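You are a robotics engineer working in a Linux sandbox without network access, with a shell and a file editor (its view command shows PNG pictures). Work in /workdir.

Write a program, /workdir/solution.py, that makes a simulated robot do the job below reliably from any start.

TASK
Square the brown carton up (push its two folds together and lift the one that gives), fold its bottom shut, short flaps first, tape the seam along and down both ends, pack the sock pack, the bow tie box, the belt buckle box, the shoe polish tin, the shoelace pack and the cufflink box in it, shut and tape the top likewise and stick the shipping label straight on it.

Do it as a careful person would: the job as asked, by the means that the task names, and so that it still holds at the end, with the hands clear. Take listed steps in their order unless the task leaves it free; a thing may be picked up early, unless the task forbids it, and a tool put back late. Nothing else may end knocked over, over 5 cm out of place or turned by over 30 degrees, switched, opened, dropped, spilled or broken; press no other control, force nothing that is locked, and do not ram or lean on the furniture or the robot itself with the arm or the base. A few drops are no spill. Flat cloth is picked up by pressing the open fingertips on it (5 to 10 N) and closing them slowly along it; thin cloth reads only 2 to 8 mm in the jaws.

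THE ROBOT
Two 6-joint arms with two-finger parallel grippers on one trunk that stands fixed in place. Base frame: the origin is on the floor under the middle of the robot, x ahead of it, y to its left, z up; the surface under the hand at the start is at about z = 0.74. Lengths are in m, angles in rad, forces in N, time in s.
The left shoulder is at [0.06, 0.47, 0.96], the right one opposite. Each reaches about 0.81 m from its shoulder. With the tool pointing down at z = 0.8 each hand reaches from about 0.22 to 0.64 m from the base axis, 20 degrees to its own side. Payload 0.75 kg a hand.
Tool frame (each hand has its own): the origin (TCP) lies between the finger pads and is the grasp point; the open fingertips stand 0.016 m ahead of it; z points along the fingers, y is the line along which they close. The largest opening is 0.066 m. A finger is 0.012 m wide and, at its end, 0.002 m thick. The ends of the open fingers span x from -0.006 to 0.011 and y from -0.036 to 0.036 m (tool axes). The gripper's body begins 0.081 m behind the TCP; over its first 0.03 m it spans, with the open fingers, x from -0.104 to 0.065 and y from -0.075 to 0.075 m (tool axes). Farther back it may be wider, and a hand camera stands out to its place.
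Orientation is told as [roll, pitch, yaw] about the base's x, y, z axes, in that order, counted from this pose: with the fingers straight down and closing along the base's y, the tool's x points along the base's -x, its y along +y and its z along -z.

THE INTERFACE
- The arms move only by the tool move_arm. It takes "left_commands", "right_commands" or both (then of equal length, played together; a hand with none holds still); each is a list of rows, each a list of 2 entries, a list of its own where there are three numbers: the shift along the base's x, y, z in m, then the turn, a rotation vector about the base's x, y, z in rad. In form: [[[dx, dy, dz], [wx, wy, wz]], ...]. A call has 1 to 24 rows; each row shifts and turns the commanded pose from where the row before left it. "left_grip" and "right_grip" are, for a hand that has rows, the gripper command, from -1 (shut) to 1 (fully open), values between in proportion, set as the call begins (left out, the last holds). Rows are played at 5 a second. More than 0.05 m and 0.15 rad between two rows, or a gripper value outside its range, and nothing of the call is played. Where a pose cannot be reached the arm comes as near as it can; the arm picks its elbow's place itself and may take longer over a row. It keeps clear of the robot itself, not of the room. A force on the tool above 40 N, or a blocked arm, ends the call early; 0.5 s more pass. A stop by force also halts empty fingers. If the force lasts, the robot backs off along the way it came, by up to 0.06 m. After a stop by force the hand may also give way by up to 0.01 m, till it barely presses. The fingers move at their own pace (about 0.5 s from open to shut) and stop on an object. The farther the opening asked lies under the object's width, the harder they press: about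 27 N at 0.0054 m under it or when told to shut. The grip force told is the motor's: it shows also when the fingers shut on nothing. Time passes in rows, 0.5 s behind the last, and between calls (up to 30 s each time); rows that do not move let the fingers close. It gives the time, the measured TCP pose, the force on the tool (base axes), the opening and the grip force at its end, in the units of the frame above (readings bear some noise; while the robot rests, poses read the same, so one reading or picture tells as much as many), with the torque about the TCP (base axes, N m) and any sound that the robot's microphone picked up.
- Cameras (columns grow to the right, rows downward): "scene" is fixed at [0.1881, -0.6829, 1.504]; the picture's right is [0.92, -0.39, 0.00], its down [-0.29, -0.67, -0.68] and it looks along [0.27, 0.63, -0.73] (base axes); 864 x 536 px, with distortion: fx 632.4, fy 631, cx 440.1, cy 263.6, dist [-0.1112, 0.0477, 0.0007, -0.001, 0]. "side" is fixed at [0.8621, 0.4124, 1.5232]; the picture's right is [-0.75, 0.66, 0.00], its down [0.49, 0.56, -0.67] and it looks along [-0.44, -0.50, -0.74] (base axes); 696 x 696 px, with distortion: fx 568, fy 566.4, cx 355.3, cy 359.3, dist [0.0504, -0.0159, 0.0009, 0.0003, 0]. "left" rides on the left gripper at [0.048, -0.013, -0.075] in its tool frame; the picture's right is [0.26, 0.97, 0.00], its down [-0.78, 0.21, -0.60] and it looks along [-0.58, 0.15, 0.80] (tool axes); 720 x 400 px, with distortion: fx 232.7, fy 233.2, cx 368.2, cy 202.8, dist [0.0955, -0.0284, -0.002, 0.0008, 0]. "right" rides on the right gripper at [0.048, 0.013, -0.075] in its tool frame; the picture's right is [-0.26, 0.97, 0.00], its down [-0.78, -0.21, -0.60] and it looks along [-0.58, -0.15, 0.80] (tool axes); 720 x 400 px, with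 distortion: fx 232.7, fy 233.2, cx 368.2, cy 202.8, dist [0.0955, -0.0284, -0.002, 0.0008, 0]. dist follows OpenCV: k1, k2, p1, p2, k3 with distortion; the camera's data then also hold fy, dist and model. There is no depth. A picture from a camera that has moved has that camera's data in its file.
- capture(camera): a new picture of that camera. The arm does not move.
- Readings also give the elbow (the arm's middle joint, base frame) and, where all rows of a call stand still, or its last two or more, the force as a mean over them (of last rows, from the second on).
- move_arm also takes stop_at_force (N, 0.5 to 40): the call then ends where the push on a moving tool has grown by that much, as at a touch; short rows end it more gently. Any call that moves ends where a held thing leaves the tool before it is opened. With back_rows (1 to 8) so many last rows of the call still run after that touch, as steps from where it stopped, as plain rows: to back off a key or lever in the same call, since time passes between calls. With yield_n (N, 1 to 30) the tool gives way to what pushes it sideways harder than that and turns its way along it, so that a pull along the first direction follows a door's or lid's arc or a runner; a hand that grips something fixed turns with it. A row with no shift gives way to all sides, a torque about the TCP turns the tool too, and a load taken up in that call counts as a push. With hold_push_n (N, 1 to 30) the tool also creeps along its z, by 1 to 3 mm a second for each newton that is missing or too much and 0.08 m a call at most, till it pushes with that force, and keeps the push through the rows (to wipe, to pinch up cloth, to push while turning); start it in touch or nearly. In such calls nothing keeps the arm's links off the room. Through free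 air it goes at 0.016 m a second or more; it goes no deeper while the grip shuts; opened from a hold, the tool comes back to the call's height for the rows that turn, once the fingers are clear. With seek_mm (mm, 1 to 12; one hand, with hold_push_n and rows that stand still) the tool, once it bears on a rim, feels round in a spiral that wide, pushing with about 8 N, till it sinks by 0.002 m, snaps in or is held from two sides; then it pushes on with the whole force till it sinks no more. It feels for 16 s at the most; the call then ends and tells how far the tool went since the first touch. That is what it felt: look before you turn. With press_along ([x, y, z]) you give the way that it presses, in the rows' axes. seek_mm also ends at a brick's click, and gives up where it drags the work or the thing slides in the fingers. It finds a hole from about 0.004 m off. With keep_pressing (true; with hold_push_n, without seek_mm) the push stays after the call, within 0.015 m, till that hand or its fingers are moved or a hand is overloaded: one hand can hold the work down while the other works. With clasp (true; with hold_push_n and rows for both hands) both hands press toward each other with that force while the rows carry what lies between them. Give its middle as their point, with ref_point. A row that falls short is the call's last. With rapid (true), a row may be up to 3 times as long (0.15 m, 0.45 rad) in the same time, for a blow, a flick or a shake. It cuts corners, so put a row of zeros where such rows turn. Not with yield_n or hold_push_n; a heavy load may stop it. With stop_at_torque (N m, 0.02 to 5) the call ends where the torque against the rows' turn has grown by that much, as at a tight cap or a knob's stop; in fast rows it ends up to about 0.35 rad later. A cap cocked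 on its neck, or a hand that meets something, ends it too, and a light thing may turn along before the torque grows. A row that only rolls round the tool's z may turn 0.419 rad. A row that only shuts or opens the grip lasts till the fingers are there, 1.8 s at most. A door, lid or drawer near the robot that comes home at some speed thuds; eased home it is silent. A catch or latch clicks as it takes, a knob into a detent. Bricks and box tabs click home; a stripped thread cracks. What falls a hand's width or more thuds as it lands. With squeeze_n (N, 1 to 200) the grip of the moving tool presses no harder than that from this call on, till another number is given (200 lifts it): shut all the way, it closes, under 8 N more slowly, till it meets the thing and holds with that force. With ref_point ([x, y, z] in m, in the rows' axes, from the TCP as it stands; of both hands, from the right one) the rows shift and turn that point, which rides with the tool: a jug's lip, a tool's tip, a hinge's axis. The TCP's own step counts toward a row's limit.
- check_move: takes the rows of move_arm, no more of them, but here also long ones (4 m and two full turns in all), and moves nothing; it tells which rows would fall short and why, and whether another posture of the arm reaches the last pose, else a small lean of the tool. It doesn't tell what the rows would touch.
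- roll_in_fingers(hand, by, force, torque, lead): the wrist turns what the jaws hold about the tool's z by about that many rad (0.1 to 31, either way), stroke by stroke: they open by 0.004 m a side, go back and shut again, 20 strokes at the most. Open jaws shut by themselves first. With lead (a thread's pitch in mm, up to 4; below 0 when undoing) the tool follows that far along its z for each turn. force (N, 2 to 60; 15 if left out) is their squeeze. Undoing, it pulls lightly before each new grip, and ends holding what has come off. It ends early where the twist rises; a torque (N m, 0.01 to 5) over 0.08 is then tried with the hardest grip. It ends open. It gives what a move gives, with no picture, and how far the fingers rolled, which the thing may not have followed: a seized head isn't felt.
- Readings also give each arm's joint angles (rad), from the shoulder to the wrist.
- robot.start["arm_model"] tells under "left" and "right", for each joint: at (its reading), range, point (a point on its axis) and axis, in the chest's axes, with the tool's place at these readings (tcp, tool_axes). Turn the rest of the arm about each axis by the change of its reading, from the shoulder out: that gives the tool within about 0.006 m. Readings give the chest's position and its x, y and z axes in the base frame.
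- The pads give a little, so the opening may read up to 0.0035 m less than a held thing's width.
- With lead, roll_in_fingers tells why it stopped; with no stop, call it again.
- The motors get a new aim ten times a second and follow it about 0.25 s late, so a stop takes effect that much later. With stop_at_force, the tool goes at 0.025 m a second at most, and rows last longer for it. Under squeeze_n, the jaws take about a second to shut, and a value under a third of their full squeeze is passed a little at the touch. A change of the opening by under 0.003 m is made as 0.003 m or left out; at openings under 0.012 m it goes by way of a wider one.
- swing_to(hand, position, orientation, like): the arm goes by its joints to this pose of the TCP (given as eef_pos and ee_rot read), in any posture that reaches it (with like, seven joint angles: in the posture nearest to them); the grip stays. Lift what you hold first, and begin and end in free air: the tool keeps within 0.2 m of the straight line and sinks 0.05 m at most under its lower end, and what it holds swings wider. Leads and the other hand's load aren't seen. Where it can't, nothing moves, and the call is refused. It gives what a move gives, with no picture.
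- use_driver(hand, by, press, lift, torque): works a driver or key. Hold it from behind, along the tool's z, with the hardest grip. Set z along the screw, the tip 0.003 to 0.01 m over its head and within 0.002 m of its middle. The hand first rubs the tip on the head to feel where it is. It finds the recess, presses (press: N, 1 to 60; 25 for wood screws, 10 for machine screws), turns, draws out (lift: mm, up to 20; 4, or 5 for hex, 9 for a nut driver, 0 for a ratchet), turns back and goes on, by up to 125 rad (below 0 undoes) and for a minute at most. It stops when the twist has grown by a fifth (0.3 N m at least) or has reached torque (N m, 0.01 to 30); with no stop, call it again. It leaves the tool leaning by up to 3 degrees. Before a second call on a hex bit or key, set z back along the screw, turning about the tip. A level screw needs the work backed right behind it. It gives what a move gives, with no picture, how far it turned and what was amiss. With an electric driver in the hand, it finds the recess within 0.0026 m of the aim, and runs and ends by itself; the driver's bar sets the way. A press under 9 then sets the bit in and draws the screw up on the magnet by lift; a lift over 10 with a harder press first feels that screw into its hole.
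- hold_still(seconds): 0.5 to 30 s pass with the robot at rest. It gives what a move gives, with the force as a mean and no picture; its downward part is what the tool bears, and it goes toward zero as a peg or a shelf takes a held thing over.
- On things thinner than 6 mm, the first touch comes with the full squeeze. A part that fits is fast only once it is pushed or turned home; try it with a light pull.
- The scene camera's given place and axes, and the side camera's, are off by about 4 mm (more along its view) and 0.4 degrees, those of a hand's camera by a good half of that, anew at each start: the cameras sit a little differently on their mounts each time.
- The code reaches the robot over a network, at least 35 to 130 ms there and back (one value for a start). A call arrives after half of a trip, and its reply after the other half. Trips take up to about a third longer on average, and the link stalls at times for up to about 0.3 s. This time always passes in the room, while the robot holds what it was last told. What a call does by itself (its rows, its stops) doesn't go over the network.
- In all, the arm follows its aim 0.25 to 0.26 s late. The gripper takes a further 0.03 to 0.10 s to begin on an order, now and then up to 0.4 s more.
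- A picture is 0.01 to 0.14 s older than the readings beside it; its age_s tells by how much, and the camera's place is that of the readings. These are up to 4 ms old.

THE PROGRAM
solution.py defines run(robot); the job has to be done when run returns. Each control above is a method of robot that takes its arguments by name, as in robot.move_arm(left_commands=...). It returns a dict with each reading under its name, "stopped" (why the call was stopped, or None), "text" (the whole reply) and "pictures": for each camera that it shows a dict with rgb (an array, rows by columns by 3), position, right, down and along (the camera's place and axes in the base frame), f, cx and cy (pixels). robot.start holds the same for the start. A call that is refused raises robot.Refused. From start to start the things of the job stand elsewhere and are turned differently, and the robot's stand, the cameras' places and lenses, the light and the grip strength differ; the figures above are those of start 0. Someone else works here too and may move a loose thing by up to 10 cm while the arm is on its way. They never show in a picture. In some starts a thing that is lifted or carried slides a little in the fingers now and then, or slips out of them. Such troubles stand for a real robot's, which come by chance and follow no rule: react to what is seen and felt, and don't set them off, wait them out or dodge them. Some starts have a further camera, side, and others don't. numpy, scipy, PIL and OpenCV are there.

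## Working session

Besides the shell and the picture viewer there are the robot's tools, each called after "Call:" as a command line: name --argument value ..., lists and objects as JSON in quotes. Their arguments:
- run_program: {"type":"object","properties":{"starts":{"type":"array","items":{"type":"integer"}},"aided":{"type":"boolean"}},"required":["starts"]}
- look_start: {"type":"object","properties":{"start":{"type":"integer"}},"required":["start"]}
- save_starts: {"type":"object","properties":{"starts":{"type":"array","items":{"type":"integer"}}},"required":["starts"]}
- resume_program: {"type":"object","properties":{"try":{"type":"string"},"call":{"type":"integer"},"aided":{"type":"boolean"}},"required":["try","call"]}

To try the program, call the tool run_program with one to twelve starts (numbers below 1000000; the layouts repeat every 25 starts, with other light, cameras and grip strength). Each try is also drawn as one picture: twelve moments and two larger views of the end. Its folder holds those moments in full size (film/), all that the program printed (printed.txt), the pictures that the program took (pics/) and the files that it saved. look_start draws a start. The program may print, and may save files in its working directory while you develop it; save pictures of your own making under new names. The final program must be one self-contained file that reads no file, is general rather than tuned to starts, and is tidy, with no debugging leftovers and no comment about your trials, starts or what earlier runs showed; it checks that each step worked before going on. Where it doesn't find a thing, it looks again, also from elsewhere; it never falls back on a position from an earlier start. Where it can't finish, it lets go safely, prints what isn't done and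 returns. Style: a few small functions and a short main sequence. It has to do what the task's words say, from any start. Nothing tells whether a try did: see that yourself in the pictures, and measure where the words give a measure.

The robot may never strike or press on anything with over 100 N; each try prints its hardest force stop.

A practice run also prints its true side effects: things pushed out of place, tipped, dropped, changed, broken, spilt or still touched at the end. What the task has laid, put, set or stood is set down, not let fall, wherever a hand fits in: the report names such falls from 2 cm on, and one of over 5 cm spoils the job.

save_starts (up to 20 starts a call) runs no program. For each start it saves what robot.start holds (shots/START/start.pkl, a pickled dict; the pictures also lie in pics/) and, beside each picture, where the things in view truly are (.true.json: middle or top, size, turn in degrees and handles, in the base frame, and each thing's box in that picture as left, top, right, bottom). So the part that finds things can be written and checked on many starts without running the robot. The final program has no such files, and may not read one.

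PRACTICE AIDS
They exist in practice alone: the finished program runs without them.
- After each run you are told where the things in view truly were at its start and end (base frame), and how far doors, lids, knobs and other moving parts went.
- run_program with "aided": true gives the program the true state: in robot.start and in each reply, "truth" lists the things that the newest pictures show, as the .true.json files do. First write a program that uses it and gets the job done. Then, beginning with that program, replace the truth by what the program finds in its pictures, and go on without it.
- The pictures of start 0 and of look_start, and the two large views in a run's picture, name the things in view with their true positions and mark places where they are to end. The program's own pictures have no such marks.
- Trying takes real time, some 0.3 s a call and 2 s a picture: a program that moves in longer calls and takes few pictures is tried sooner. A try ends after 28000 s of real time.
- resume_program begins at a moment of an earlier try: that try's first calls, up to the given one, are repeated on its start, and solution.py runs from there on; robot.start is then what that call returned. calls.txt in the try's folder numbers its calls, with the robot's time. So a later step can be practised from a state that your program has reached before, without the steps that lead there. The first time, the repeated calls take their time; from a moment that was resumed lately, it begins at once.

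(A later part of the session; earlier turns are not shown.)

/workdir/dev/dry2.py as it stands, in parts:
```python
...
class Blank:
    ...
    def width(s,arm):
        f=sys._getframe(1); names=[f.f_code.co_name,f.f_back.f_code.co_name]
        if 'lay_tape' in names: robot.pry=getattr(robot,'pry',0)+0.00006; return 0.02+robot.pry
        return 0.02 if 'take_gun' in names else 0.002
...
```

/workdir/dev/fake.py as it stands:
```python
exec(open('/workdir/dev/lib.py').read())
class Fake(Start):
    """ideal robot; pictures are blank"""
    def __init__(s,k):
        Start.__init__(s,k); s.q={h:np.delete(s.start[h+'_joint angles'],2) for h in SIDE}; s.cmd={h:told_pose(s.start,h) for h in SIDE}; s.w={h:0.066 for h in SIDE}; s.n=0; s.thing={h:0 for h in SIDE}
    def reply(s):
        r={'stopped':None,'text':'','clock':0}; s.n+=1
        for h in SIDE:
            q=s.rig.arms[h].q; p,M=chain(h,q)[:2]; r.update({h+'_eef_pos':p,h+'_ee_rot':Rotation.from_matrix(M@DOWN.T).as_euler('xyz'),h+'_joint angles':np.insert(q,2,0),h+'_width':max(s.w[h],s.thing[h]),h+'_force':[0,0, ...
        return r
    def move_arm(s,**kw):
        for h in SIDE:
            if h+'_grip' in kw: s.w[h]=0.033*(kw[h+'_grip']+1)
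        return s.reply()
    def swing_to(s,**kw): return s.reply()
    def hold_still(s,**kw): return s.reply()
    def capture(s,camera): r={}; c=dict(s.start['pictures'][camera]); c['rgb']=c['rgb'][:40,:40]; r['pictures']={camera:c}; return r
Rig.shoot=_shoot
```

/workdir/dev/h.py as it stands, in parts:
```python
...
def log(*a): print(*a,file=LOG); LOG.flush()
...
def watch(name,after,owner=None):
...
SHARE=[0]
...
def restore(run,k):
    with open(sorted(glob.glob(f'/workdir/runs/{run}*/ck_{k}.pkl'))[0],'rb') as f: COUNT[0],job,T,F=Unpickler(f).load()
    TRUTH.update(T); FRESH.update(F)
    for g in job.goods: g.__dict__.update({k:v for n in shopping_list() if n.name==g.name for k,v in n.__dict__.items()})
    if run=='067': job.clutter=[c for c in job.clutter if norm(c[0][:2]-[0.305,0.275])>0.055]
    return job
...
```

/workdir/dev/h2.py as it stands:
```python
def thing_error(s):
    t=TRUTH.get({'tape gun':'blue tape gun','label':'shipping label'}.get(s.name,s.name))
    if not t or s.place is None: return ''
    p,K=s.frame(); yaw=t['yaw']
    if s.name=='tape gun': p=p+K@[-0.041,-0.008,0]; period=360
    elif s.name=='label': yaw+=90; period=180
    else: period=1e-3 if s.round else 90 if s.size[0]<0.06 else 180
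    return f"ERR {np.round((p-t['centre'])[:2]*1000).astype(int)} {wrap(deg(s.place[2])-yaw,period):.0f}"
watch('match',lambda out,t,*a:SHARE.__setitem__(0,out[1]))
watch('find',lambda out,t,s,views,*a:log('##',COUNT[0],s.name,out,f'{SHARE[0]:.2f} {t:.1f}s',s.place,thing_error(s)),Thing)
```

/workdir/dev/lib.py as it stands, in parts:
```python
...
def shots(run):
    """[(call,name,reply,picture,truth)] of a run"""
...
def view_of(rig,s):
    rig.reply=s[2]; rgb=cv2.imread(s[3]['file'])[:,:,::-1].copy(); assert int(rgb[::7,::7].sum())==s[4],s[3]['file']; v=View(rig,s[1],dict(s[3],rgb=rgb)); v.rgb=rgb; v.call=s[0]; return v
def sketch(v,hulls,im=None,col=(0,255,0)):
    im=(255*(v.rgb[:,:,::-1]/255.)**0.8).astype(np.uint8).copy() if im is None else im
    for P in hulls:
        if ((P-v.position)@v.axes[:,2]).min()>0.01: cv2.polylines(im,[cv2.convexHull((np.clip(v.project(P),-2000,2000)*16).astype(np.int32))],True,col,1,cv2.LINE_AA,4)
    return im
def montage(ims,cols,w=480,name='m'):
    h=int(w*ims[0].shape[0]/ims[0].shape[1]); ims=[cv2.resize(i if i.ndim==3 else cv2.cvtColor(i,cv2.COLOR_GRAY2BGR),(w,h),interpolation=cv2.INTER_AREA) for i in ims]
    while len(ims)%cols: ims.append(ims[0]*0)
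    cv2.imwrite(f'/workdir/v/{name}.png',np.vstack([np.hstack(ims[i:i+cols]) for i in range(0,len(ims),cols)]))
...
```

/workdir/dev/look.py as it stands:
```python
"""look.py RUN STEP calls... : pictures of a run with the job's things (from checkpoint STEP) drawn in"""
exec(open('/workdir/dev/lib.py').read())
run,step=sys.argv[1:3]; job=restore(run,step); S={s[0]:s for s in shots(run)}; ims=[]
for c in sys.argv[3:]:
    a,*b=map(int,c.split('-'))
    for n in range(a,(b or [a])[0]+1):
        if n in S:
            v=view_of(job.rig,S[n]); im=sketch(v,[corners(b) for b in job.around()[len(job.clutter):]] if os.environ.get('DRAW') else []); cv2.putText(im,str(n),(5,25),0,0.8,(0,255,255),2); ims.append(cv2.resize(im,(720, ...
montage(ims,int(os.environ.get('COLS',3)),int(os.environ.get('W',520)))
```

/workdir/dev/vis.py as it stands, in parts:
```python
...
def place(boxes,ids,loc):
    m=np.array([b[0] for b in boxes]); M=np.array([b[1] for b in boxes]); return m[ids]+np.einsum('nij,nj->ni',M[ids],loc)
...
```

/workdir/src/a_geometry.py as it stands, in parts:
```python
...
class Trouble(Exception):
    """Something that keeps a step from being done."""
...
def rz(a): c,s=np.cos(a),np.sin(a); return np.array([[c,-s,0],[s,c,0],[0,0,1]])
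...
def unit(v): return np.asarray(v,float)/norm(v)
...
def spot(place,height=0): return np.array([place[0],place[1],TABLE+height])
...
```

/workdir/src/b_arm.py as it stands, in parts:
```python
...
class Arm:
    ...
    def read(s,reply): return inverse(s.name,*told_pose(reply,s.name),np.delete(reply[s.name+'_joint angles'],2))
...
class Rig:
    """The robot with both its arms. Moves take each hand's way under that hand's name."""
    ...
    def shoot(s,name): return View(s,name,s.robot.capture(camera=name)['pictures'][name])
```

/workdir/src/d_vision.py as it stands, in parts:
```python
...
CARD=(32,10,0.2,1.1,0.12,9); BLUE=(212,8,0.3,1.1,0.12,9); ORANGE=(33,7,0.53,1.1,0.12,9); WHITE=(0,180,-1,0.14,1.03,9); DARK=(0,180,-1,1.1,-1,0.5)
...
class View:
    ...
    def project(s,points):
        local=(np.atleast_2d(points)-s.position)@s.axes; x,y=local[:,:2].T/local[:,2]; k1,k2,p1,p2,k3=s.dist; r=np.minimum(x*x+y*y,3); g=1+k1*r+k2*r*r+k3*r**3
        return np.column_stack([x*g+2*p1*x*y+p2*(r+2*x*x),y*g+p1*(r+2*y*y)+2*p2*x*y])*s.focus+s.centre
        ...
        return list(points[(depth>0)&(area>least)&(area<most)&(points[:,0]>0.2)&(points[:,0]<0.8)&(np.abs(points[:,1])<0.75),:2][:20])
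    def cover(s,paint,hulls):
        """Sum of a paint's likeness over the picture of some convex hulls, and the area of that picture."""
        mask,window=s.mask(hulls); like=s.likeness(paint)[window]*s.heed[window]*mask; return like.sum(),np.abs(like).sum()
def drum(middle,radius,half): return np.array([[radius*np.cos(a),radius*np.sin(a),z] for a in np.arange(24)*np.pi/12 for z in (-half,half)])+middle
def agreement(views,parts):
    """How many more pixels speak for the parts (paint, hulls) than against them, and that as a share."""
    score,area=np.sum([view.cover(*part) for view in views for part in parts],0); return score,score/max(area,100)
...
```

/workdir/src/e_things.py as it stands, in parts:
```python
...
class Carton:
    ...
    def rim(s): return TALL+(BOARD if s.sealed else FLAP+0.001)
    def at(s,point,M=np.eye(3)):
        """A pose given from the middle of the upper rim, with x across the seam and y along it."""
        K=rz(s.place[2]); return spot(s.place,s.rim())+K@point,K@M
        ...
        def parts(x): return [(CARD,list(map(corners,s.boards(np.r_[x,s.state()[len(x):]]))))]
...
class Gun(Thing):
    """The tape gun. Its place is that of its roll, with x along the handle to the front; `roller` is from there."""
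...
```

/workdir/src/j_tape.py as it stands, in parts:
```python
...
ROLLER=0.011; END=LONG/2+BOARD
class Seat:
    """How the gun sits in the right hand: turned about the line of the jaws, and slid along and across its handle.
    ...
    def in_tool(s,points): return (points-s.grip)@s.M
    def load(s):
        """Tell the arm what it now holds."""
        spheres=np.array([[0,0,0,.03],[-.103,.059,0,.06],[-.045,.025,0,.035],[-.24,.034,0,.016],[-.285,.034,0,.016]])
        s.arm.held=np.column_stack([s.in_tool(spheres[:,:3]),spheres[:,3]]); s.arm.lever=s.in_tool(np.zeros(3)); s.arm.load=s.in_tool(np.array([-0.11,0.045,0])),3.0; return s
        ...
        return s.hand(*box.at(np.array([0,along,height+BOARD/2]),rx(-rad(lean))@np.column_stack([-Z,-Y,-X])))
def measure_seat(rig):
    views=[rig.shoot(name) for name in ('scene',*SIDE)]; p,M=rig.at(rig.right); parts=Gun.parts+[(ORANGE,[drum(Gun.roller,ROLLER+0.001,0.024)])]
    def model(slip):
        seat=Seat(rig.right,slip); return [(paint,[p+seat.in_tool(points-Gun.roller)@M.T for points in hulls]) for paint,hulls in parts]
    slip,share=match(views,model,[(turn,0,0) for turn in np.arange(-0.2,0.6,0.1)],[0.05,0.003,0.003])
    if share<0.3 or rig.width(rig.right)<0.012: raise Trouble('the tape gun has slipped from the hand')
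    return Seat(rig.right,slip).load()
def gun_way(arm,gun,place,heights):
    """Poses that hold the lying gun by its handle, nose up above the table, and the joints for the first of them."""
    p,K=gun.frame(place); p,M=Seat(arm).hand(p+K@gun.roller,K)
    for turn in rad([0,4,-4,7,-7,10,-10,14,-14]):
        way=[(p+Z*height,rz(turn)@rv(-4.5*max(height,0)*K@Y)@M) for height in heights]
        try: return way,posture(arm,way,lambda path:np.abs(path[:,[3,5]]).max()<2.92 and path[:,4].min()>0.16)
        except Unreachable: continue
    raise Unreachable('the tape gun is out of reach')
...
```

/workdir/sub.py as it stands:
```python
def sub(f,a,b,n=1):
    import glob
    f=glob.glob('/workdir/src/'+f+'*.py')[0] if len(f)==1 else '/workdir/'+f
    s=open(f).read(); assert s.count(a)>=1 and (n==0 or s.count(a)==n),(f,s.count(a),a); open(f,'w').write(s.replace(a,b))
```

View /workdir/v/m.png

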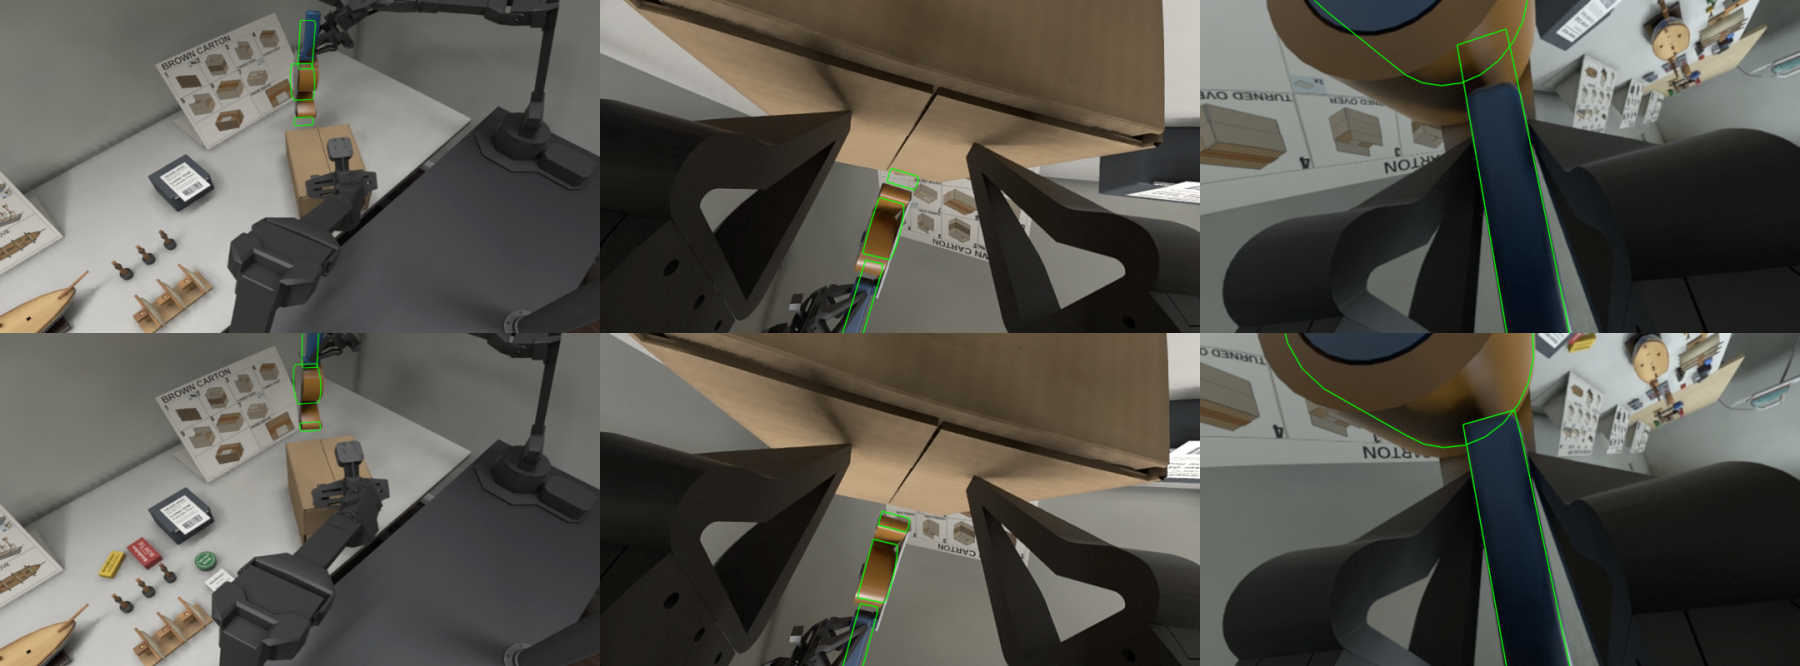

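```bash
cd /workdir; cat > /tmp/e.py <<'E'
exec(open('/workdir/sub.py').read())
sub('d','''    def cover(s,paint,hulls):
        """Sum of a paint's likeness over the picture of some convex hulls, and the area of that picture."""
''','''    def cover(s,paint,hulls,facing=None):
        """Sum of a paint's likeness over the picture of some convex hulls, and the area of that picture."""
        if facing is not None and unit(s.position-hulls[0].mean(0))@facing<0.1: return 0,0
''')
sub('j','''; parts=Gun.parts+[(ORANGE,[drum(Gun.roller,ROLLER+0.001,0.024)])]
    def model(slip):
        seat=Seat(rig.right,slip); return [(paint,[p+seat.in_tool(points-Gun.roller)@M.T for points in hulls]) for paint,hulls in parts]
''','''
    handle,roll,hub=(hulls[0] for _,hulls in Gun.parts[:3]); web=np.vstack([drum(Gun.roller,ROLLER+0.001,0.024),drum([0.04,-0.035,0.029],0.001,0.024)])
    def model(slip):
        seat=Seat(rig.right,slip)
        def placed(*hulls): return [p+seat.in_tool(points-Gun.roller)@M.T for points in hulls]
        return [(BLUE,placed(handle)),(ORANGE,placed(roll,web)),(BLUE,placed(hub),M@seat.M[2])]
''')
sub('j','share<0.3 or','share<0.12 or')
E
python3 /tmp/e.py
cat > dev/g1.py <<'E'
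"""g1.py RUN... : redo measure_seat offline"""
exec(open('/workdir/dev/lib.py').read())
ims=[]; m0=match; keep=[]
def match(views,model,*a):
    out=m0(views,model,*a); keep[:]=[views,model,out]; return out
for run in sys.argv[1:]:
    job=restore(run,'fail' if glob.glob(f'runs/{run}*/ck_fail.pkl') else 7); S=shots(run); rig=job.rig; names=[s[1] for s in S]
    for i in [i for i in range(len(S)-2) if names[i:i+3]==['scene','left','right'] and S[i+2][0]-S[i][0]==2 and 0.012<S[i][2]['right_width']<0.03]:
        views={s[1]:view_of(rig,s) for s in S[i:i+3]}; Rig.shoot=lambda s,n:views[n]; p,M=rig.at(rig.right)
        try: measure_seat(rig)
        except Trouble as e: print(e)
        vs,model,(slip,share)=keep; seat=Seat(rig.right,slip); G=M@seat.M.T; roller=p-G@seat.grip
        t=[t for t in S[i][5] if t['name']=='blue tape gun']; e=t and (roller+G@(np.array([-0.041,-0.008,0.029])-Gun.roller)-t[0]['centre'])@rz(job.box.place[2])
        print(run,S[i][0],slip,round(share,2),'err(box axes)',e,[[round(float(agreement([v],[q])[1]),2) for q in model(slip)] for v in vs],rig.width(rig.right))
        ims+=[cv2.resize(sketch(v,[h for q in model(slip) for h in q[1]]),(720,400)) for v in vs]
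montage(ims,3,560)
E
python3 dev/g1.py 067 071
```

```text
067 319 [ 0.043 -0.009  0.01 ] 0.33 err(box axes) [ 0.004 -0.004 -0.006] [[0.35, 0.1, 0.0], [-0.0, 0.52, 0.0], [0.9, -0.29, 0.7]] 0.0217
071 744 [ 0.071 -0.013  0.013] 0.29 err(box axes) [ 0.005 -0.003 -0.01 ] [[0.32, 0.02, 0.0], [0.08, 0.49, 0.0], [0.86, -0.41, 0.94]] 0.0217
071 747 [ 0.069 -0.014  0.013] 0.27 err(box axes) [ 0.006 -0.002 -0.01 ] [[0.29, 0.02, 0.0], [0.06, 0.49, 0.0], [0.85, -0.44, 0.96]] 0.0217
```

```bash
cd /workdir; cat >> dev/g1.py <<'E'
if os.environ.get('ZOOM'):
    Z_=[]
    for v in vs:
        c=v.project(model(slip)[1][1][0].mean(0))[0] if v.name!='right' else np.array([360,110]); w=110 if v.name!='right' else 200; k=800/(2*w)
        x0,y0=int(np.clip(c[0]-w,0,v.size[0]-2*w)),int(np.clip(c[1]-w,0,v.size[1]-2*w)); im=cv2.resize((255*(v.rgb[y0:y0+2*w,x0:x0+2*w,::-1]/255.)**0.7).astype(np.uint8),(800,800),interpolation=cv2.INTER_CUBIC)
        for q in model(slip):
            for P in q[1]: cv2.polylines(im,[cv2.convexHull(((v.project(P)-[x0,y0]+0.5)*k).astype(np.int32))],True,(0,255,0),1,cv2.LINE_AA)
        Z_.append(im)
    montage(Z_,3,600)
E
ZOOM=1 python3 dev/g1.py 067
```

```text
067 319 [ 0.043 -0.009  0.01 ] 0.33 err(box axes) [ 0.004 -0.004 -0.006] [[0.35, 0.1, 0.0], [-0.0, 0.52, 0.0], [0.9, -0.29, 0.7]] 0.0217
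```

View /workdir/v/m.png

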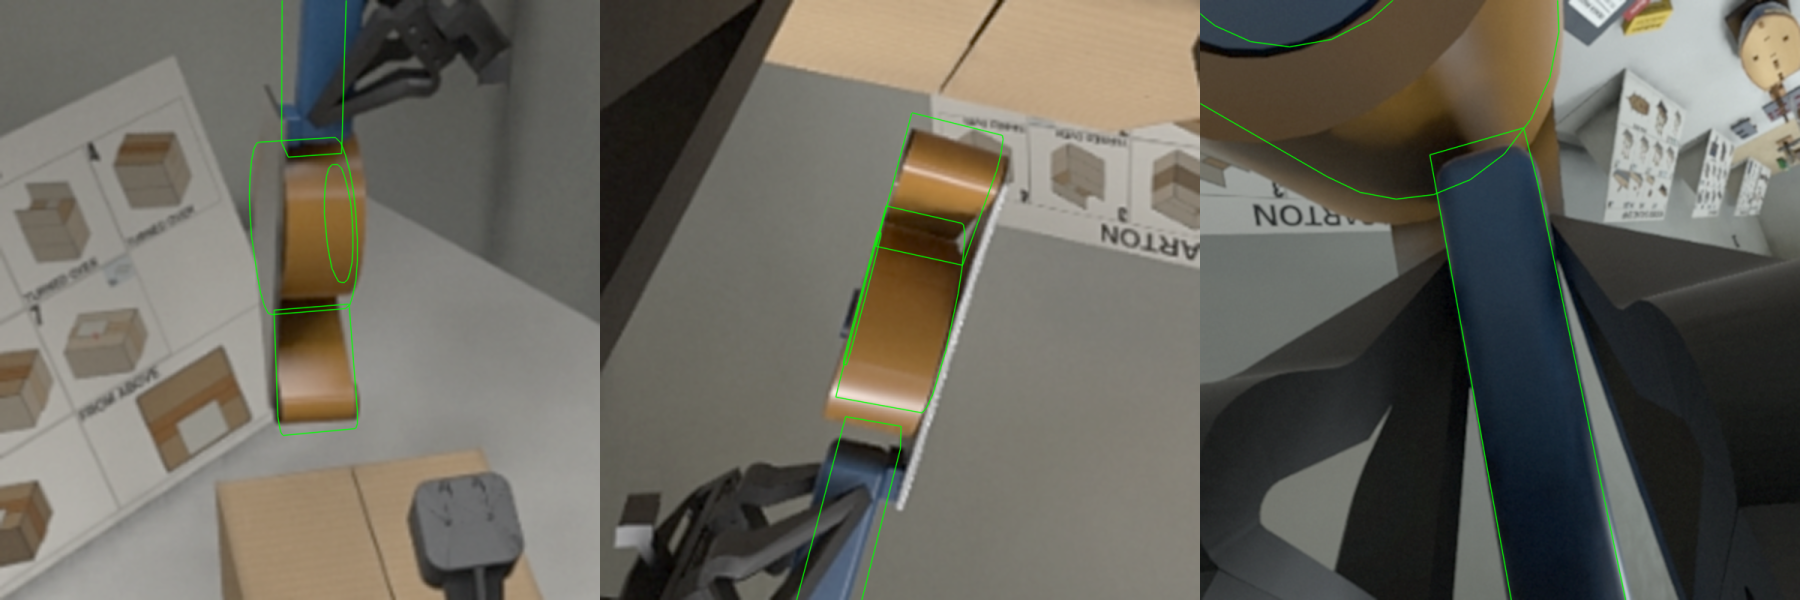

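```bash
cd /workdir; cat > dev/g2.py <<'E'
exec(open('/workdir/dev/lib.py').read())
for run in sys.argv[1:]:
    job=restore(run,'fail' if glob.glob(f'runs/{run}*/ck_fail.pkl') else 7); S=shots(run); rig=job.rig; names=[s[1] for s in S]
    for i in [i for i in range(len(S)-2) if names[i:i+3]==['scene','left','right'] and S[i+2][0]-S[i][0]==2 and 0.012<S[i][2]['right_width']<0.03][:1]:
        views=[view_of(rig,s) for s in S[i:i+3]]; p,M=rig.at(rig.right)
        handle,roll,hub=(hulls[0] for _,hulls in Gun.parts[:3]); web=np.vstack([drum(Gun.roller,ROLLER+0.001,0.024),drum([0.04,-0.035,0.029],0.001,0.024)])
        for lab,vs,paint in (('2 or',views[:2],ORANGE),('2 card',views[:2],CARD),('3 card',views,CARD),('left card',views[1:2],CARD),('scene card',views[:1],CARD),('right card',views[2:],CARD)):
            def model(slip):
                seat=Seat(rig.right,slip)
                def placed(*hulls): return [p+seat.in_tool(points-Gun.roller)@M.T for points in hulls]
                return [(BLUE,placed(handle)),(paint,placed(roll,web)),(BLUE,placed(hub),M@seat.M[2])]
            slip,share=match(vs,model,[(turn,0,0) for turn in np.arange(-0.2,0.6,0.1)],[0.05,0.003,0.003]); seat=Seat(rig.right,slip); G=M@seat.M.T; roller=p-G@seat.grip
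            t=[t for t in S[i][5] if t['name']=='blue tape gun']; e=t and (roller+G@(np.array([-0.041,-0.008,0.029])-Gun.roller)-t[0]['centre'])@rz(job.box.place[2])
            print(run,lab,slip,round(share,2),'err',e,'roller',(roller-spot(job.box.place,job.box.rim()))@rz(job.box.place[2]))
E
python3 dev/g2.py 067 071
```

```text
067 2 or [0.087 0.002 0.005] 0.38 err [-0.    -0.006  0.005] roller [ 0.015 -0.152  0.115]
067 2 card [0.087 0.    0.005] 0.67 err [-0.    -0.005  0.003] roller [ 0.014 -0.151  0.114]
067 3 card [ 0.082  0.001 -0.   ] 0.7 err [-0.006 -0.006  0.003] roller [ 0.008 -0.152  0.114]
067 left card [0.085 0.004 0.006] 0.79 err [ 0.    -0.006  0.007] roller [ 0.015 -0.152  0.117]
067 scene card [ 0.103 -0.001  0.001] 0.62 err [-0.003 -0.005  0.002] roller [ 0.014 -0.151  0.113]
067 right card [-0.034 -0.002  0.005] 0.77 err [-0.005 -0.005  0.001] roller [-0.008 -0.152  0.111]
071 2 or [0.106 0.001 0.005] 0.42 err [-0.002 -0.005  0.004] roller [ 0.027 -0.153  0.032]
071 2 card [ 0.104 -0.     0.005] 0.73 err [-0.002 -0.005  0.003] roller [ 0.026 -0.153  0.031]
071 3 card [0.093 0.    0.001] 0.69 err [-0.006 -0.005  0.003] roller [ 0.02  -0.153  0.031]
071 left card [0.1   0.003 0.006] 0.85 err [-0.002 -0.005  0.006] roller [ 0.026 -0.153  0.034]
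071 scene card [ 0.11  -0.004  0.003] 0.66 err [-0.004 -0.004 -0.001] roller [ 0.025 -0.152  0.027]
071 right card [-0.009 -0.002  0.006] 0.74 err [-0.006 -0.004  0.001] roller [ 0.006 -0.152  0.028]
```

```bash
cd /workdir; cat > /tmp/e.py <<'E'
exec(open('/workdir/sub.py').read())
sub('d','''    def cover(s,paint,hulls,facing=None):''','''    def cover(s,paint,hulls):''')
sub('d','''        if facing is not None and unit(s.position-hulls[0].mean(0))@facing<0.1: return 0,0
''','')
t=open('src/j_tape.py').read(); a=t.index('def measure_seat'); b=t.index('def gun_way')
t=t[:a]+'''def measure_seat(rig):
    """See how the gun hangs, with the left hand's camera looking at it along the seam."""
    views=[rig.shoot('scene'),rig.shoot('left')]; p,M=rig.at(rig.right); handle,roll=(hulls[0] for _,hulls in Gun.parts[:2])
    web=np.vstack([drum(Gun.roller,ROLLER+0.001,0.024),drum([0.04,-0.035,0.029],0.001,0.024)])
    def model(slip):
        seat=Seat(rig.right,slip); placed=[p+seat.in_tool(points-Gun.roller)@M.T for points in (handle,roll,web)]; return [(BLUE,placed[:1]),(CARD,placed[1:])]
    slip,share=match(views,model,[(turn,0,0.004) for turn in np.arange(-0.2,0.6,0.1)],[0.05,0.003,0.003])
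    if share<0.3 or rig.width(rig.right)<0.012: raise Trouble('the tape gun has slipped from the hand')
    return Seat(rig.right,slip).load()
'''+t[b:]
open('src/j_tape.py','w').write(t)
E
python3 /tmp/e.py; cat >> dev/h2.py <<'E'
watch('measure_seat',lambda out,t,*a:log('##',COUNT[0],'seat',out.slip,f'{SHARE[0]:.2f}'))
E
python3 dev/dry2.py 24 && ./mk 99 071 12; cat runs/071*/calls.txt | sed -n '713,718p' | cut -c1-120
```

```text
24 ok {'aside': 2, 'slidel': 1} 679 8s
713 1250.5 s capture
714 1253.1 s move_arm
715 1253.2 s capture
716 1257.9 s move_arm
717 1262.1 s move_arm
718 1263.0 s move_arm
```

Call:
resume_program --try "071_start24" --call 715 --aided true

```text
start 24: the program ran to its end; ended at 1578 s after 215 calls; force stops 1, the hardest at 40 N; side effects: none; picture: runs/072_start24/film.png
truly, at the start (base frame, m): brown carton middle [0.43, -0.035, 0.742], turned -90.0 degrees; sock pack middle [0.289, 0.184, 0.759], turned 62.0 degrees; brown carton inside top [0.383, -0.035, 0.828], turned -90.0 degrees; bow tie box middle [0.507, 0.162, 0.753], turned 92.0 degrees; belt buckle box middle [0.39, 0.277, 0.752], turned -87.0 degrees; shoe polish tin middle [0.467, 0.264, 0.751], turned 97.0 degrees; shoelace pack middle [0.601, 0.116, 0.75], turned -1.0 degrees; cufflink box middle [0.305, 0.275, 0.755], turned -95.0 degrees; shipping label middle [0.59, 0.225, 0.815], turned -90.0 degrees; small sail middle [0.355, 0.381, 0.779], turned -90.0 degrees; small sail middle [0.355, 0.436, 0.779], turned -90.0 degrees; topmast middle [0.49, 0.355, 0.783], turned -70.0 degrees; brown carton front bottom flap middle [0.334, -0.035, 0.742], turned to 0.0 degrees (shut 90.0, open 0.0); brown carton back bottom flap middle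 [0.334, -0.205, 0.752], turned to 0.0 degrees (shut 90.0, open 0.0); brown carton left bottom flap middle [0.338, 0.0, 0.749], turned to 0.0 degrees (shut 90.0, open 0.0); brown carton back wall middle [0.43, -0.205, 0.752], turned to 178.0 degrees (shut 90.0, open 0.0)
truly, at the end (base frame, m): brown carton middle [0.429, 0.006, 0.795], turned -35.0 degrees; sock pack middle [0.4, -0.034, 0.766], turned 145.0 degrees; bow tie box middle [0.354, -0.09, 0.76], turned -25.0 degrees; belt buckle box middle [0.398, -0.033, 0.797], turned 156.0 degrees; shoe polish tin middle [0.395, -0.032, 0.82], turned 26.0 degrees; shoelace pack middle [0.36, -0.094, 0.783], turned -36.0 degrees; cufflink box middle [0.359, -0.091, 0.808], turned 56.0 degrees; shipping label middle [0.406, -0.032, 0.85], turned -125.0 degrees; small sail middle [0.355, 0.491, 0.779], turned -90.0 degrees; small sail middle [0.355, 0.436, 0.779], turned -90.0 degrees; small sail middle [0.355, 0.381, 0.779], turned -90.0 degrees; sail stand middle [0.355, 0.435, 0.77], turned -90.0 degrees; blue tape gun middle [0.45, -0.444, 0.769], turned 8.0 degrees; topmast middle [0.49, 0.475, 0.783], turned -90.0 degrees; model cannon middle [0.306, 0.632, 0.751], turned -115.0 degrees; topmast middle [0.49, 0.415, 0.783], turned -80.0 degrees
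truly, parts that move: brown carton front bottom flap turns from 90 (shut) to 0 (open) degrees: 0 at the start, 0 to 90.4 on the way, 90 at the end; brown carton back bottom flap turns from 90 (shut) to 0 (open) degrees: 0 at the start, 0 to 90.3 on the way, 90 at the end; brown carton left bottom flap turns from 90 (shut) to 0 (open) degrees: 0 at the start, 0 to 92.1 on the way, 89.7 at the end; brown carton back wall turns from 90 (shut) to 0 (open) degrees: 178 at the start, 90.2 to 178 on the way, 90.2 at the end; brown carton back top flap turns from 90 (shut) to 0 (open) degrees: -15.7 at the start, -16 to 90.6 on the way, 90 at the end; brown carton right top flap turns from 90 (shut) to 0 (open) degrees: -0 at the start, -0 to 162.9 on the way, 95.8 at the end; brown carton left top flap turns from 90 (shut) to 0 (open) degrees: 0.4 at the start, 0.4 to 161.1 on the way, 95.3 at the end; brown carton front top flap turns from 90 (shut) to 0 (open) degrees: -18.9 at the start, -20.2 to 90.6 on the way, 90.6 at the end
done 13
```

```bash
cd /workdir; ./lg 072
```

```text
runs/072_start24
## STEP 12 tape its top at call 715 0s
## 729 box True 0.96 1s [ 0.38  -0.069] 54.7 c90 [ 92  94  92 100] ERR [ 0 -3  1] -0.3 | ([0.43, 0.005, 0.795], -35.0, 90) wall 90 bot 90 90 90 . top 91 95 91 96
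## 735 tape gun True 0.45 0.4s [ 0.481 -0.434  0.135] ERR [-3 -4] 1
## 746 seat [ 0.275 -0.004  0.   ] 0.62
   !! 755 ['heard: snap, rip']
   !! 792 ['heard: rip', 'stopped in row 1 (left hand): the force on the tool passed its limit at 40 N (the readings are from after the stop); the commanded pose is now the measured one']
   !! 794 ['heard: snap']
## 808 tape gun True 0.46 0.4s [ 0.487 -0.433  0.156] ERR [-3 -4] 1
## 821 box True 0.86 2s [ 0.381 -0.07 ] 54.3 c90 [ 91  94  90 101] ERR [ 2 -3  1] -0.7 | ([0.43, 0.004, 0.795], -35.0, 90) wall 90 bot . 90 90 90 top 91 96 90 96
## STEP 13 stick the label on at call 831 87s
## 835 label True 0.38 0.2s [ 0.591  0.223 -0.004] ERR [ 1 -2] -0
852 !! refused swing_to it found no way there; nothing moved
## 930 box True 0.84 2s [ 0.38  -0.068] 54.5 c90 [ 90  94  91 101] ERR [ 1 -3  1] -0.5 | ([0.429, 0.006, 0.795], -35.0, 90) wall 90 bot 90 90 . . top 91 95 90 96
## END at call 930 146s
```

View /workdir/runs/072_start24/film.png

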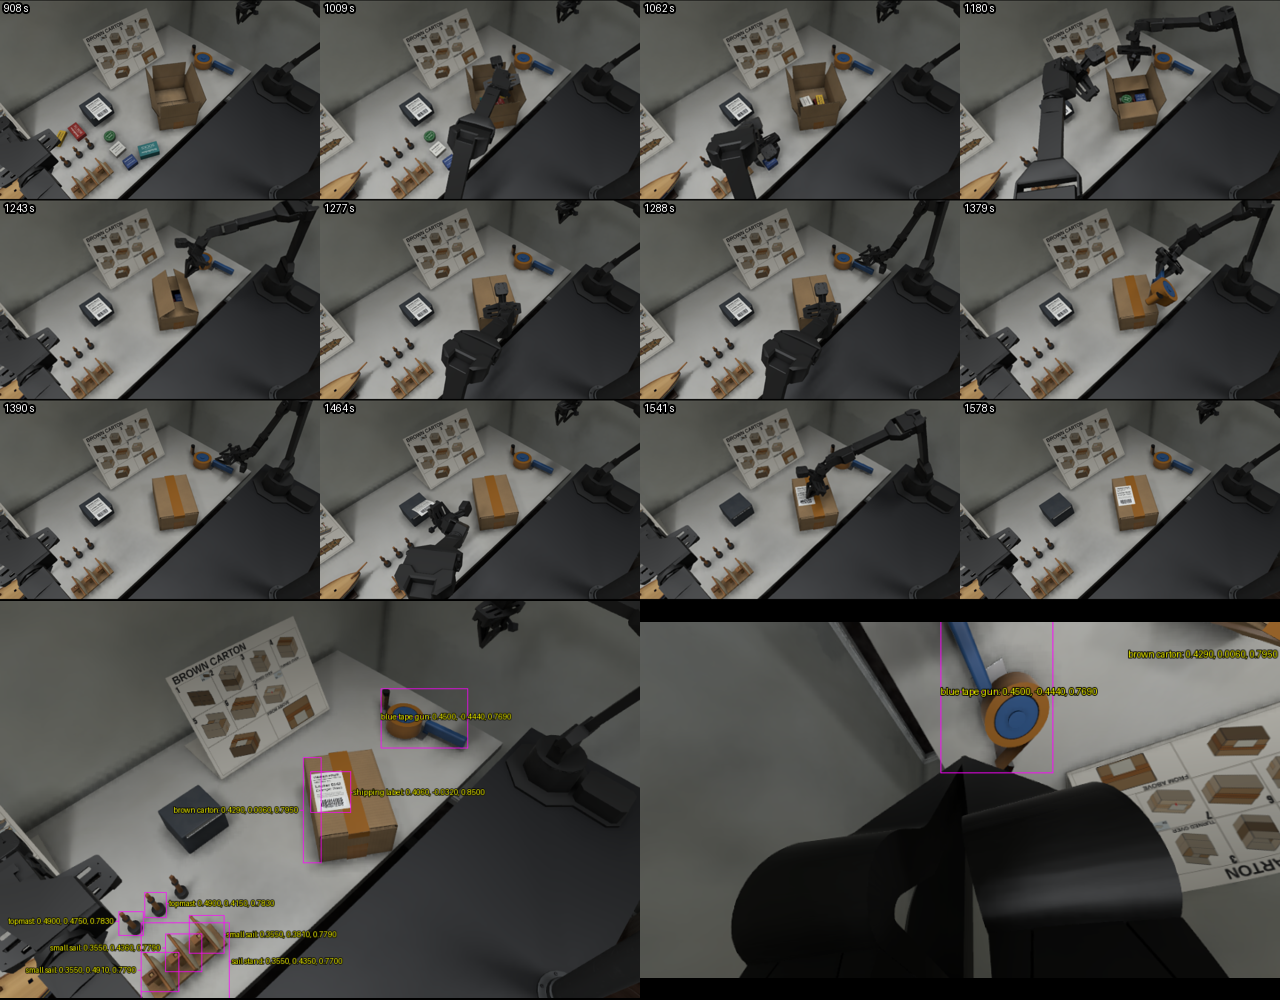

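```bash
cd /workdir; awk '$1>=740 && $1<=797' runs/072*/log.txt | grep -v '^#' | cut -c1-175 | awk '{ $(NF-2)=$(NF-2) } {print}' | sed 's/ q \[[^]]*\]//' | head -120; python3 dev/look.py 072 13 821-831 920-930
```

```text
740 m r at [ 0.399 -0.471 0.765] err [-1 -1 -1] rot [-1 1 -9] push [0. 0. 0.] w 0.0217 F [3.1, -1.1, 1.7]
741 m r at [ 0.395 -0.468 0.845] err [-4 1 -1] rot [-6 6 7] push [0. 0. 0.] w 0.0217 F [4.8, 1.6, -9.5]
742 m r at [ 0.516 -0.262 1.026] err [ -17 -60 -104] rot [ 786 966 -559] push [0. 0. 0.] w 0.0217 F [-3.1, 0.0, -6.7]
743 m r at [ 0.531 -0.2 1.132] err [-1 2 3] rot [-1 0 0] push [0. 0. 0.] w 0.0217 F [-3.4, -1.8, -8.1]
744 m r at [ 0.554 -0.187 1.06 ] err [-2 3 -3] rot [0 3 0] push [0. 0. 0.] w 0.0217 F [-11.0, -5.2, -6.4]
745 capture scene
746 capture left
747 m r at [ 0.557 -0.188 1.015] err [ 0 2 -1] rot [ 4 0 -1] push [0. 0. 0.] w 0.0217 F [-13.1, -6.1, -7.7]
748 m r at [ 0.556 -0.189 0.98 ] err [0 1 1] rot [-7 4 0] push [0. 0. 0.] w 0.0217 F [1.4, 0.3, 0.0]
749 m r at [ 0.548 -0.185 0.976] err [ 0 0 -3] rot [-3 10 -1] push [0. 0. 0.] w 0.0217 F [14.7, 6.2, -4.0]
750 m l at [ 0.308 -0.015 0.868] err [1 2 0] rot [-3 1 13] push [ 0. -0. -14.] w 0.0653 F [-4.6, 11.2, 16.2]
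750 m r at [ 0.546 -0.184 0.977] err [ 1 -2 -1] rot [-3 8 0] push [-0. 0. 0.] w 0.0217 F [14.6, 5.7, -3.6]
751 m l at [ 0.308 -0.015 0.868] err [2 2 0] rot [-3 4 18] push [ 0. -0. -14.] w 0.0654 F [-5.7, 13.1, 17.2]
751 m r at [ 0.542 -0.181 0.979] err [ 0 -1 0] rot [ 0 -4 -6] push [-0. 0. 0.] w 0.0217 F [14.0, 6.7, -4.9]
752 m l at [ 0.308 -0.016 0.868] err [2 1 0] rot [-7 4 17] push [ 0.9 -0.6 -14. ] w 0.0654 F [-4.8, 5.6, 16.3]
752 m r at [ 0.541 -0.18 0.978] err [ 2 -2 -1] rot [-6 -9 -1] push [-1.1 0.8 0. ] w 0.0217 F [12.7, 3.0, -5.1]
753 m l at [ 0.308 -0.016 0.868] err [2 1 0] rot [-6 6 17] push [ 1.7 -1.2 -14. ] w 0.0654 F [-7.5, 11.7, 17.1]
753 m r at [ 0.537 -0.178 0.979] err [ 2 -3 0] rot [ -5 -12 -3] push [-2.2 1.5 0. ] w 0.0218 F [16.5, 2.6, -5.7]
754 m l at [ 0.308 -0.016 0.868] err [2 1 0] rot [-6 6 17] push [ 2.6 -1.8 -14. ] w 0.0654 F [-7.0, 12.1, 16.5]
754 m r at [ 0.532 -0.174 0.979] err [ 0 -1 0] rot [-2 -8 0] push [-3.3 2.3 0. ] w 0.0222 F [15.8, 2.0, -4.7]
755 m l at [ 0.308 -0.016 0.868] err [2 1 0] rot [-6 6 16] push [ 2.6 -1.8 -14. ] w 0.0654 F [-6.0, 9.2, 16.9]
755 m r at [ 0.531 -0.172 0.99 ] err [-1 1 0] rot [7 8 4] push [-3.3 2.3 0. ] w 0.0227 F [6.0, -2.1, -10.7]
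756 m l at [ 0.309 -0.017 0.868] err [2 0 0] rot [-7 2 7] push [ 2.6 -1.8 -14. ] w 0.0654 F [-3.6, 7.3, 16.9]
756 m r at [ 0.53 -0.171 1.001] err [-1 2 1] rot [2 5 7] push [-3.3 2.3 0. ] w 0.0227 F [5.2, -3.3, -10.3]
757 m l at [ 0.309 -0.017 0.868] err [2 0 0] rot [-7 2 7] push [ 2.6 -1.8 -14. ] w 0.0654 F [-3.4, 5.4, 16.9]
757 m r at [ 0.53 -0.171 1.012] err [0 1 0] rot [2 5 1] push [-3.3 2.3 0. ] w 0.0227 F [5.8, -3.0, -10.5]
758 m l at [ 0.309 -0.017 0.868] err [2 0 0] rot [-7 1 9] push [ 2.6 -1.8 -14. ] w 0.0654 F [-1.9, 6.4, 16.7]
758 m r at [ 0.529 -0.17 1.023] err [-1 1 1] rot [ 1 -3 -5] push [-3.3 2.3 0. ] w 0.0227 F [5.6, -1.7, -10.1]
759 m l at [ 0.309 -0.017 0.868] err [2 0 0] rot [-8 3 7] push [ 2.6 -1.8 -14. ] w 0.0655 F [-0.9, 3.9, 13.5]
759 m r at [ 0.528 -0.171 1.034] err [-1 0 0] rot [-2 -4 0] push [-3.3 2.3 0. ] w 0.0227 F [5.7, -2.7, -9.9]
760 m l at [ 0.309 -0.017 0.868] err [2 0 0] rot [-8 4 9] push [ 0.9 -0.6 -14. ] w 0.0655 F [2.7, -0.1, 14.9]
760 m r at [ 0.528 -0.169 1.049] err [0 1 4] rot [7 1 1] push [-1.1 0.8 0. ] w 0.0221 F [8.3, 2.1, -4.6]
761 m l at [ 0.309 -0.017 0.868] err [2 0 0] rot [-6 3 11] push [ 0. -0. -14.] w 0.0655 F [2.6, 4.1, 11.6]
761 m r at [ 0.522 -0.165 1.053] err [-5 5 -3] rot [ 2 6 10] push [-0. 0. 0.] w 0.0217 F [1.3, 1.5, -10.4]
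762 m l at [ 0.309 -0.017 0.868] err [2 0 0] rot [-5 5 11] push [ 0. -0. -14.] w 0.0655 F [5.3, 1.4, 11.4]
762 m r at [ 0.523 -0.166 1.053] err [ 0 1 -3] rot [-7 4 -2] push [0. 0. 0.] w 0.0217 F [10.6, 3.8, -3.5]
763 m l at [ 0.309 -0.017 0.868] err [2 0 0] rot [-7 3 11] push [ 0. -0. -14.] w 0.0655 F [6.0, -3.1, 14.1]
763 m r at [ 0.522 -0.165 1.053] err [-1 1 -3] rot [-8 3 -2] push [0. 0. 0.] w 0.0217 F [9.5, 3.9, -3.6]
764 m l at [ 0.309 -0.017 0.868] err [2 0 0] rot [-8 1 11] push [ 0. -0. -14.] w 0.0655 F [6.3, -3.4, 12.2]
764 m r at [ 0.523 -0.166 1.05 ] err [1 0 1] rot [ 1 -9 -3] push [-0. -0. -6.] w 0.0218 F [9.8, 4.9, 7.2]
765 m l at [ 0.309 -0.017 0.868] err [2 0 0] rot [-8 2 10] push [ 0. -0. -14.] w 0.0655 F [8.5, -5.5, 13.1]
765 m r at [ 0.521 -0.166 1.049] err [-1 0 0] rot [ 1 -1 2] push [-0. -0. -6.] w 0.0217 F [-1.8, -1.3, 0.3]
766 m l at [ 0.309 -0.016 0.868] err [2 1 0] rot [-7 1 13] push [ 0. -0. -14.] w 0.0655 F [7.6, -1.5, 11.0]
766 m r at [ 0.506 -0.154 1.05 ] err [2 0 0] rot [ 1 6 -9] push [-0. -0. -6.] w 0.0217 F [10.2, 3.5, 6.7]
767 m l at [ 0.308 -0.016 0.868] err [2 1 0] rot [-8 3 13] push [ 0. -0. -14.] w 0.0656 F [7.1, -2.0, 11.4]
767 m r at [ 0.486 -0.141 1.051] err [0 0 0] rot [ 4 1 -3] push [-0. -0. -6.] w 0.0217 F [10.3, 4.7, 6.0]
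768 m l at [ 0.308 -0.016 0.868] err [2 1 0] rot [-8 3 13] push [ 0. -0. -14.] w 0.0656 F [6.9, 0.6, 11.2]
768 m r at [ 0.469 -0.128 1.053] err [1 0 0] rot [-3 2 2] push [-0. -0. -6.] w 0.0217 F [9.4, 5.2, 5.2]
769 m l at [ 0.308 -0.016 0.868] err [2 1 0] rot [-8 3 13] push [ 0. -0. -14.] w 0.0656 F [9.1, -1.2, 10.4]
769 m r at [ 0.451 -0.116 1.054] err [0 0 0] rot [ 0 -4 4] push [-0. -0. -6.] w 0.0217 F [8.0, 6.0, 5.8]
770 m l at [ 0.308 -0.016 0.868] err [1 1 0] rot [-7 5 11] push [ 0. -0. -14.] w 0.0656 F [8.3, -2.4, 11.5]
770 m r at [ 0.433 -0.104 1.055] err [ 0 -1 1] rot [ 0 -3 -1] push [-0. -0. -6.] w 0.0217 F [8.3, 4.7, 6.6]
771 m l at [ 0.308 -0.016 0.868] err [1 1 0] rot [-6 6 11] push [ 0. -0. -14.] w 0.0658 F [7.4, -2.7, 9.8]
771 m r at [ 0.414 -0.091 1.056] err [-1 0 0] rot [ 1 -5 -2] push [-0. -0. -6.] w 0.0217 F [7.4, 4.7, 6.3]
772 m l at [ 0.307 -0.016 0.868] err [1 1 0] rot [-7 4 10] push [ 0. -0. -14.] w 0.0658 F [8.5, -4.1, 12.7]
772 m r at [ 0.402 -0.08 1.056] err [ 2 -1 0] rot [ 0 0 -6] push [-0. -0. -6.] w 0.0217 F [4.8, 3.4, 3.0]
773 m l at [ 0.307 -0.016 0.868] err [1 1 0] rot [-5 3 12] push [ 0. -0. -14.] w 0.0656 F [7.0, 2.0, 11.3]
773 m r at [ 0.386 -0.07 1.056] err [ 1 -1 0] rot [ 2 -2 1] push [-0. -0. -6.] w 0.0217 F [7.7, 6.7, 6.3]
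774 m l at [ 0.302 -0.016 0.916] err [-4 1 -2] rot [ 5 -4 -8] push [0. 0. 0.] w 0.0658 F [-0.3, 0.0, -5.5]
775 m l at [0.318 0.028 1.025] err [-2 1 -1] rot [ 1 -7 -3] push [0. 0. 0.] w 0.0658 F [3.8, -10.1, 0.5]
776 m l at [0.347 0.5 1.07 ] err [-4 1 -2] rot [-1 -7 0] push [0. 0. 0.] w 0.0658 F [6.6, -0.1, 2.9]
777 m r at [ 0.359 -0.054 1.058] err [-2 -1 0] rot [-6 6 6] push [-0. -0. -5.] w 0.0217 F [-2.5, -7.9, -4.1]
778 m r at [ 0.317 -0.018 1.058] err [1 3 0] rot [-6 -4 2] push [-0. -0. -5.] w 0.0217 F [-2.6, -7.8, -0.8]
779 m r at [0.274 0.009 1.049] err [ 1 -1 -1] rot [-3 -8 -3] push [-0. -0. -5.] w 0.0217 F [-0.8, -9.3, -0.7]
780 m r at [0.233 0.038 1.032] err [ 1 -1 -1] rot [-3 0 1] push [-0. -0. -5.] w 0.0217 F [0.7, -10.6, -0.3]
781 m r at [0.193 0.067 1.007] err [ 0 0 -2] rot [-2 -1 4] push [-0. -0. -5.] w 0.0217 F [1.4, -13.6, -0.7]
782 m r at [0.161 0.089 0.977] err [ 1 -1 -1] rot [-1 4 -2] push [-0. -0. -5.] w 0.0217 F [3.9, -15.4, -0.8]
783 m l at [0.345 0.5 1.069] err [-6 1 -3] rot [ 1 -2 -2] push [0. 0. 0.] w 0.0 F [3.2, 1.2, 1.0]
784 m l at [ 0.399 -0.028 0.909] err [-6 -2 1] rot [-4 6 -9] push [0. 0. 0.] w 0.0 F [-9.4, 11.0, -0.1]
785 m l at [ 0.399 -0.027 0.889] err [-5 -2 1] rot [ -2 -1 -11] push [-0. -0. -0.] w 0.0 F [1.9, -2.1, 3.1]
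786 m l at [ 0.402 -0.024 0.873] err [-3 1 0] rot [-1 6 -5] push [-0. -0. -0.] w 0.0 F [1.7, -2.6, 3.0]
787 m l at [ 0.402 -0.024 0.868] err [-3 2 0] rot [ 3 7 -2] push [ -0. -0. -14.] w 0.0 F [-5.2, 7.4, 25.9]
788 m l at [ 0.402 -0.024 0.868] err [-3 2 0] rot [ 3 7 -2] push [ -0. -0. -14.] w 0.0 F [-7.0, 9.8, 29.7]
789 m l at [ 0.402 -0.024 0.868] err [-2 1 0] rot [ 0 4 -2] push [ 0. -0. -14.] w 0.0 F [-7.4, 10.2, 30.3]
789 m r at [0.156 0.095 0.976] err [ 4 0 -2] rot [-5 0 -6] push [-0. -0. -3.] w 0.0217 F [3.6, -17.4, -1.8]
790 m l at [ 0.403 -0.024 0.868] err [-2 1 0] rot [ 1 3 -4] push [ 0. -0. -14.] w 0.0 F [-15.5, 19.0, 29.9]
790 m r at [0.143 0.101 0.976] err [-1 0 2] rot [1 6 4] push [0. 0. 0.] w 0.0217 F [4.3, -20.5, -4.0]
791 m l at [ 0.403 -0.025 0.868] err [-2 1 0] rot [ 1 3 -4] push [ 0. -0. -14.] w 0.0 F [-15.0, 18.0, 31.8]
791 m r at [0.14 0.104 0.963] err [0 0 1] rot [ 6 4 -2] push [0. 0. 0.] w 0.0217 F [4.7, -19.7, -4.1]
792 m l at [ 0.403 -0.025 0.87 ] err [-1 0 2] rot [-1 6 -6] push [ -3.9 2.8 -14. ] w 0.0 F [-0.3, 0.2, 0.5]
792 m r at [0.145 0.102 0.958] err [ 1 1 -4] rot [ -1 11 -10] push [ 4.9 -3.5 -0. ] w 0.022 F [4.1, -16.0, -3.2]
793 m l at [ 0.403 -0.024 0.868] err [ 0 1 -2] rot [ 2 -2 -1] push [ -0. -0. -14.] w 0.0 F [-2.6, 2.4, 5.1]
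793 m r at [0.114 0.121 0.94 ] err [-7 3 26] rot [ 42 -11 9] push [0. 0. 0.] w 0.022 F [5.8, -20.9, -3.5]
794 m r at [0.064 0.039 0.955] err [15 6 21] rot [ 31 -39 -20] push [0. 0. 0.] w 0.0218 F [0.8, 17.3, -6.9]
795 m l at [ 0.407 -0.026 0.931] err [ 2 -1 13] rot [-15 -16 2] push [0. 0. 0.] w 0.0 F [0.3, 1.0, -5.3]
796 s l at [0.426 0.011 0.933] err [ 2 5 -1] rot [1 3 8] push [0. 0. 0.] w 0.0 F [12.1, -11.9, -1.2]
797 m l at [0.348 0.501 1.073] err [-3 2 2] rot [ 0 -2 5] push [0. 0. 0.] w 0.0 F [7.9, 0.7, 3.9]
```

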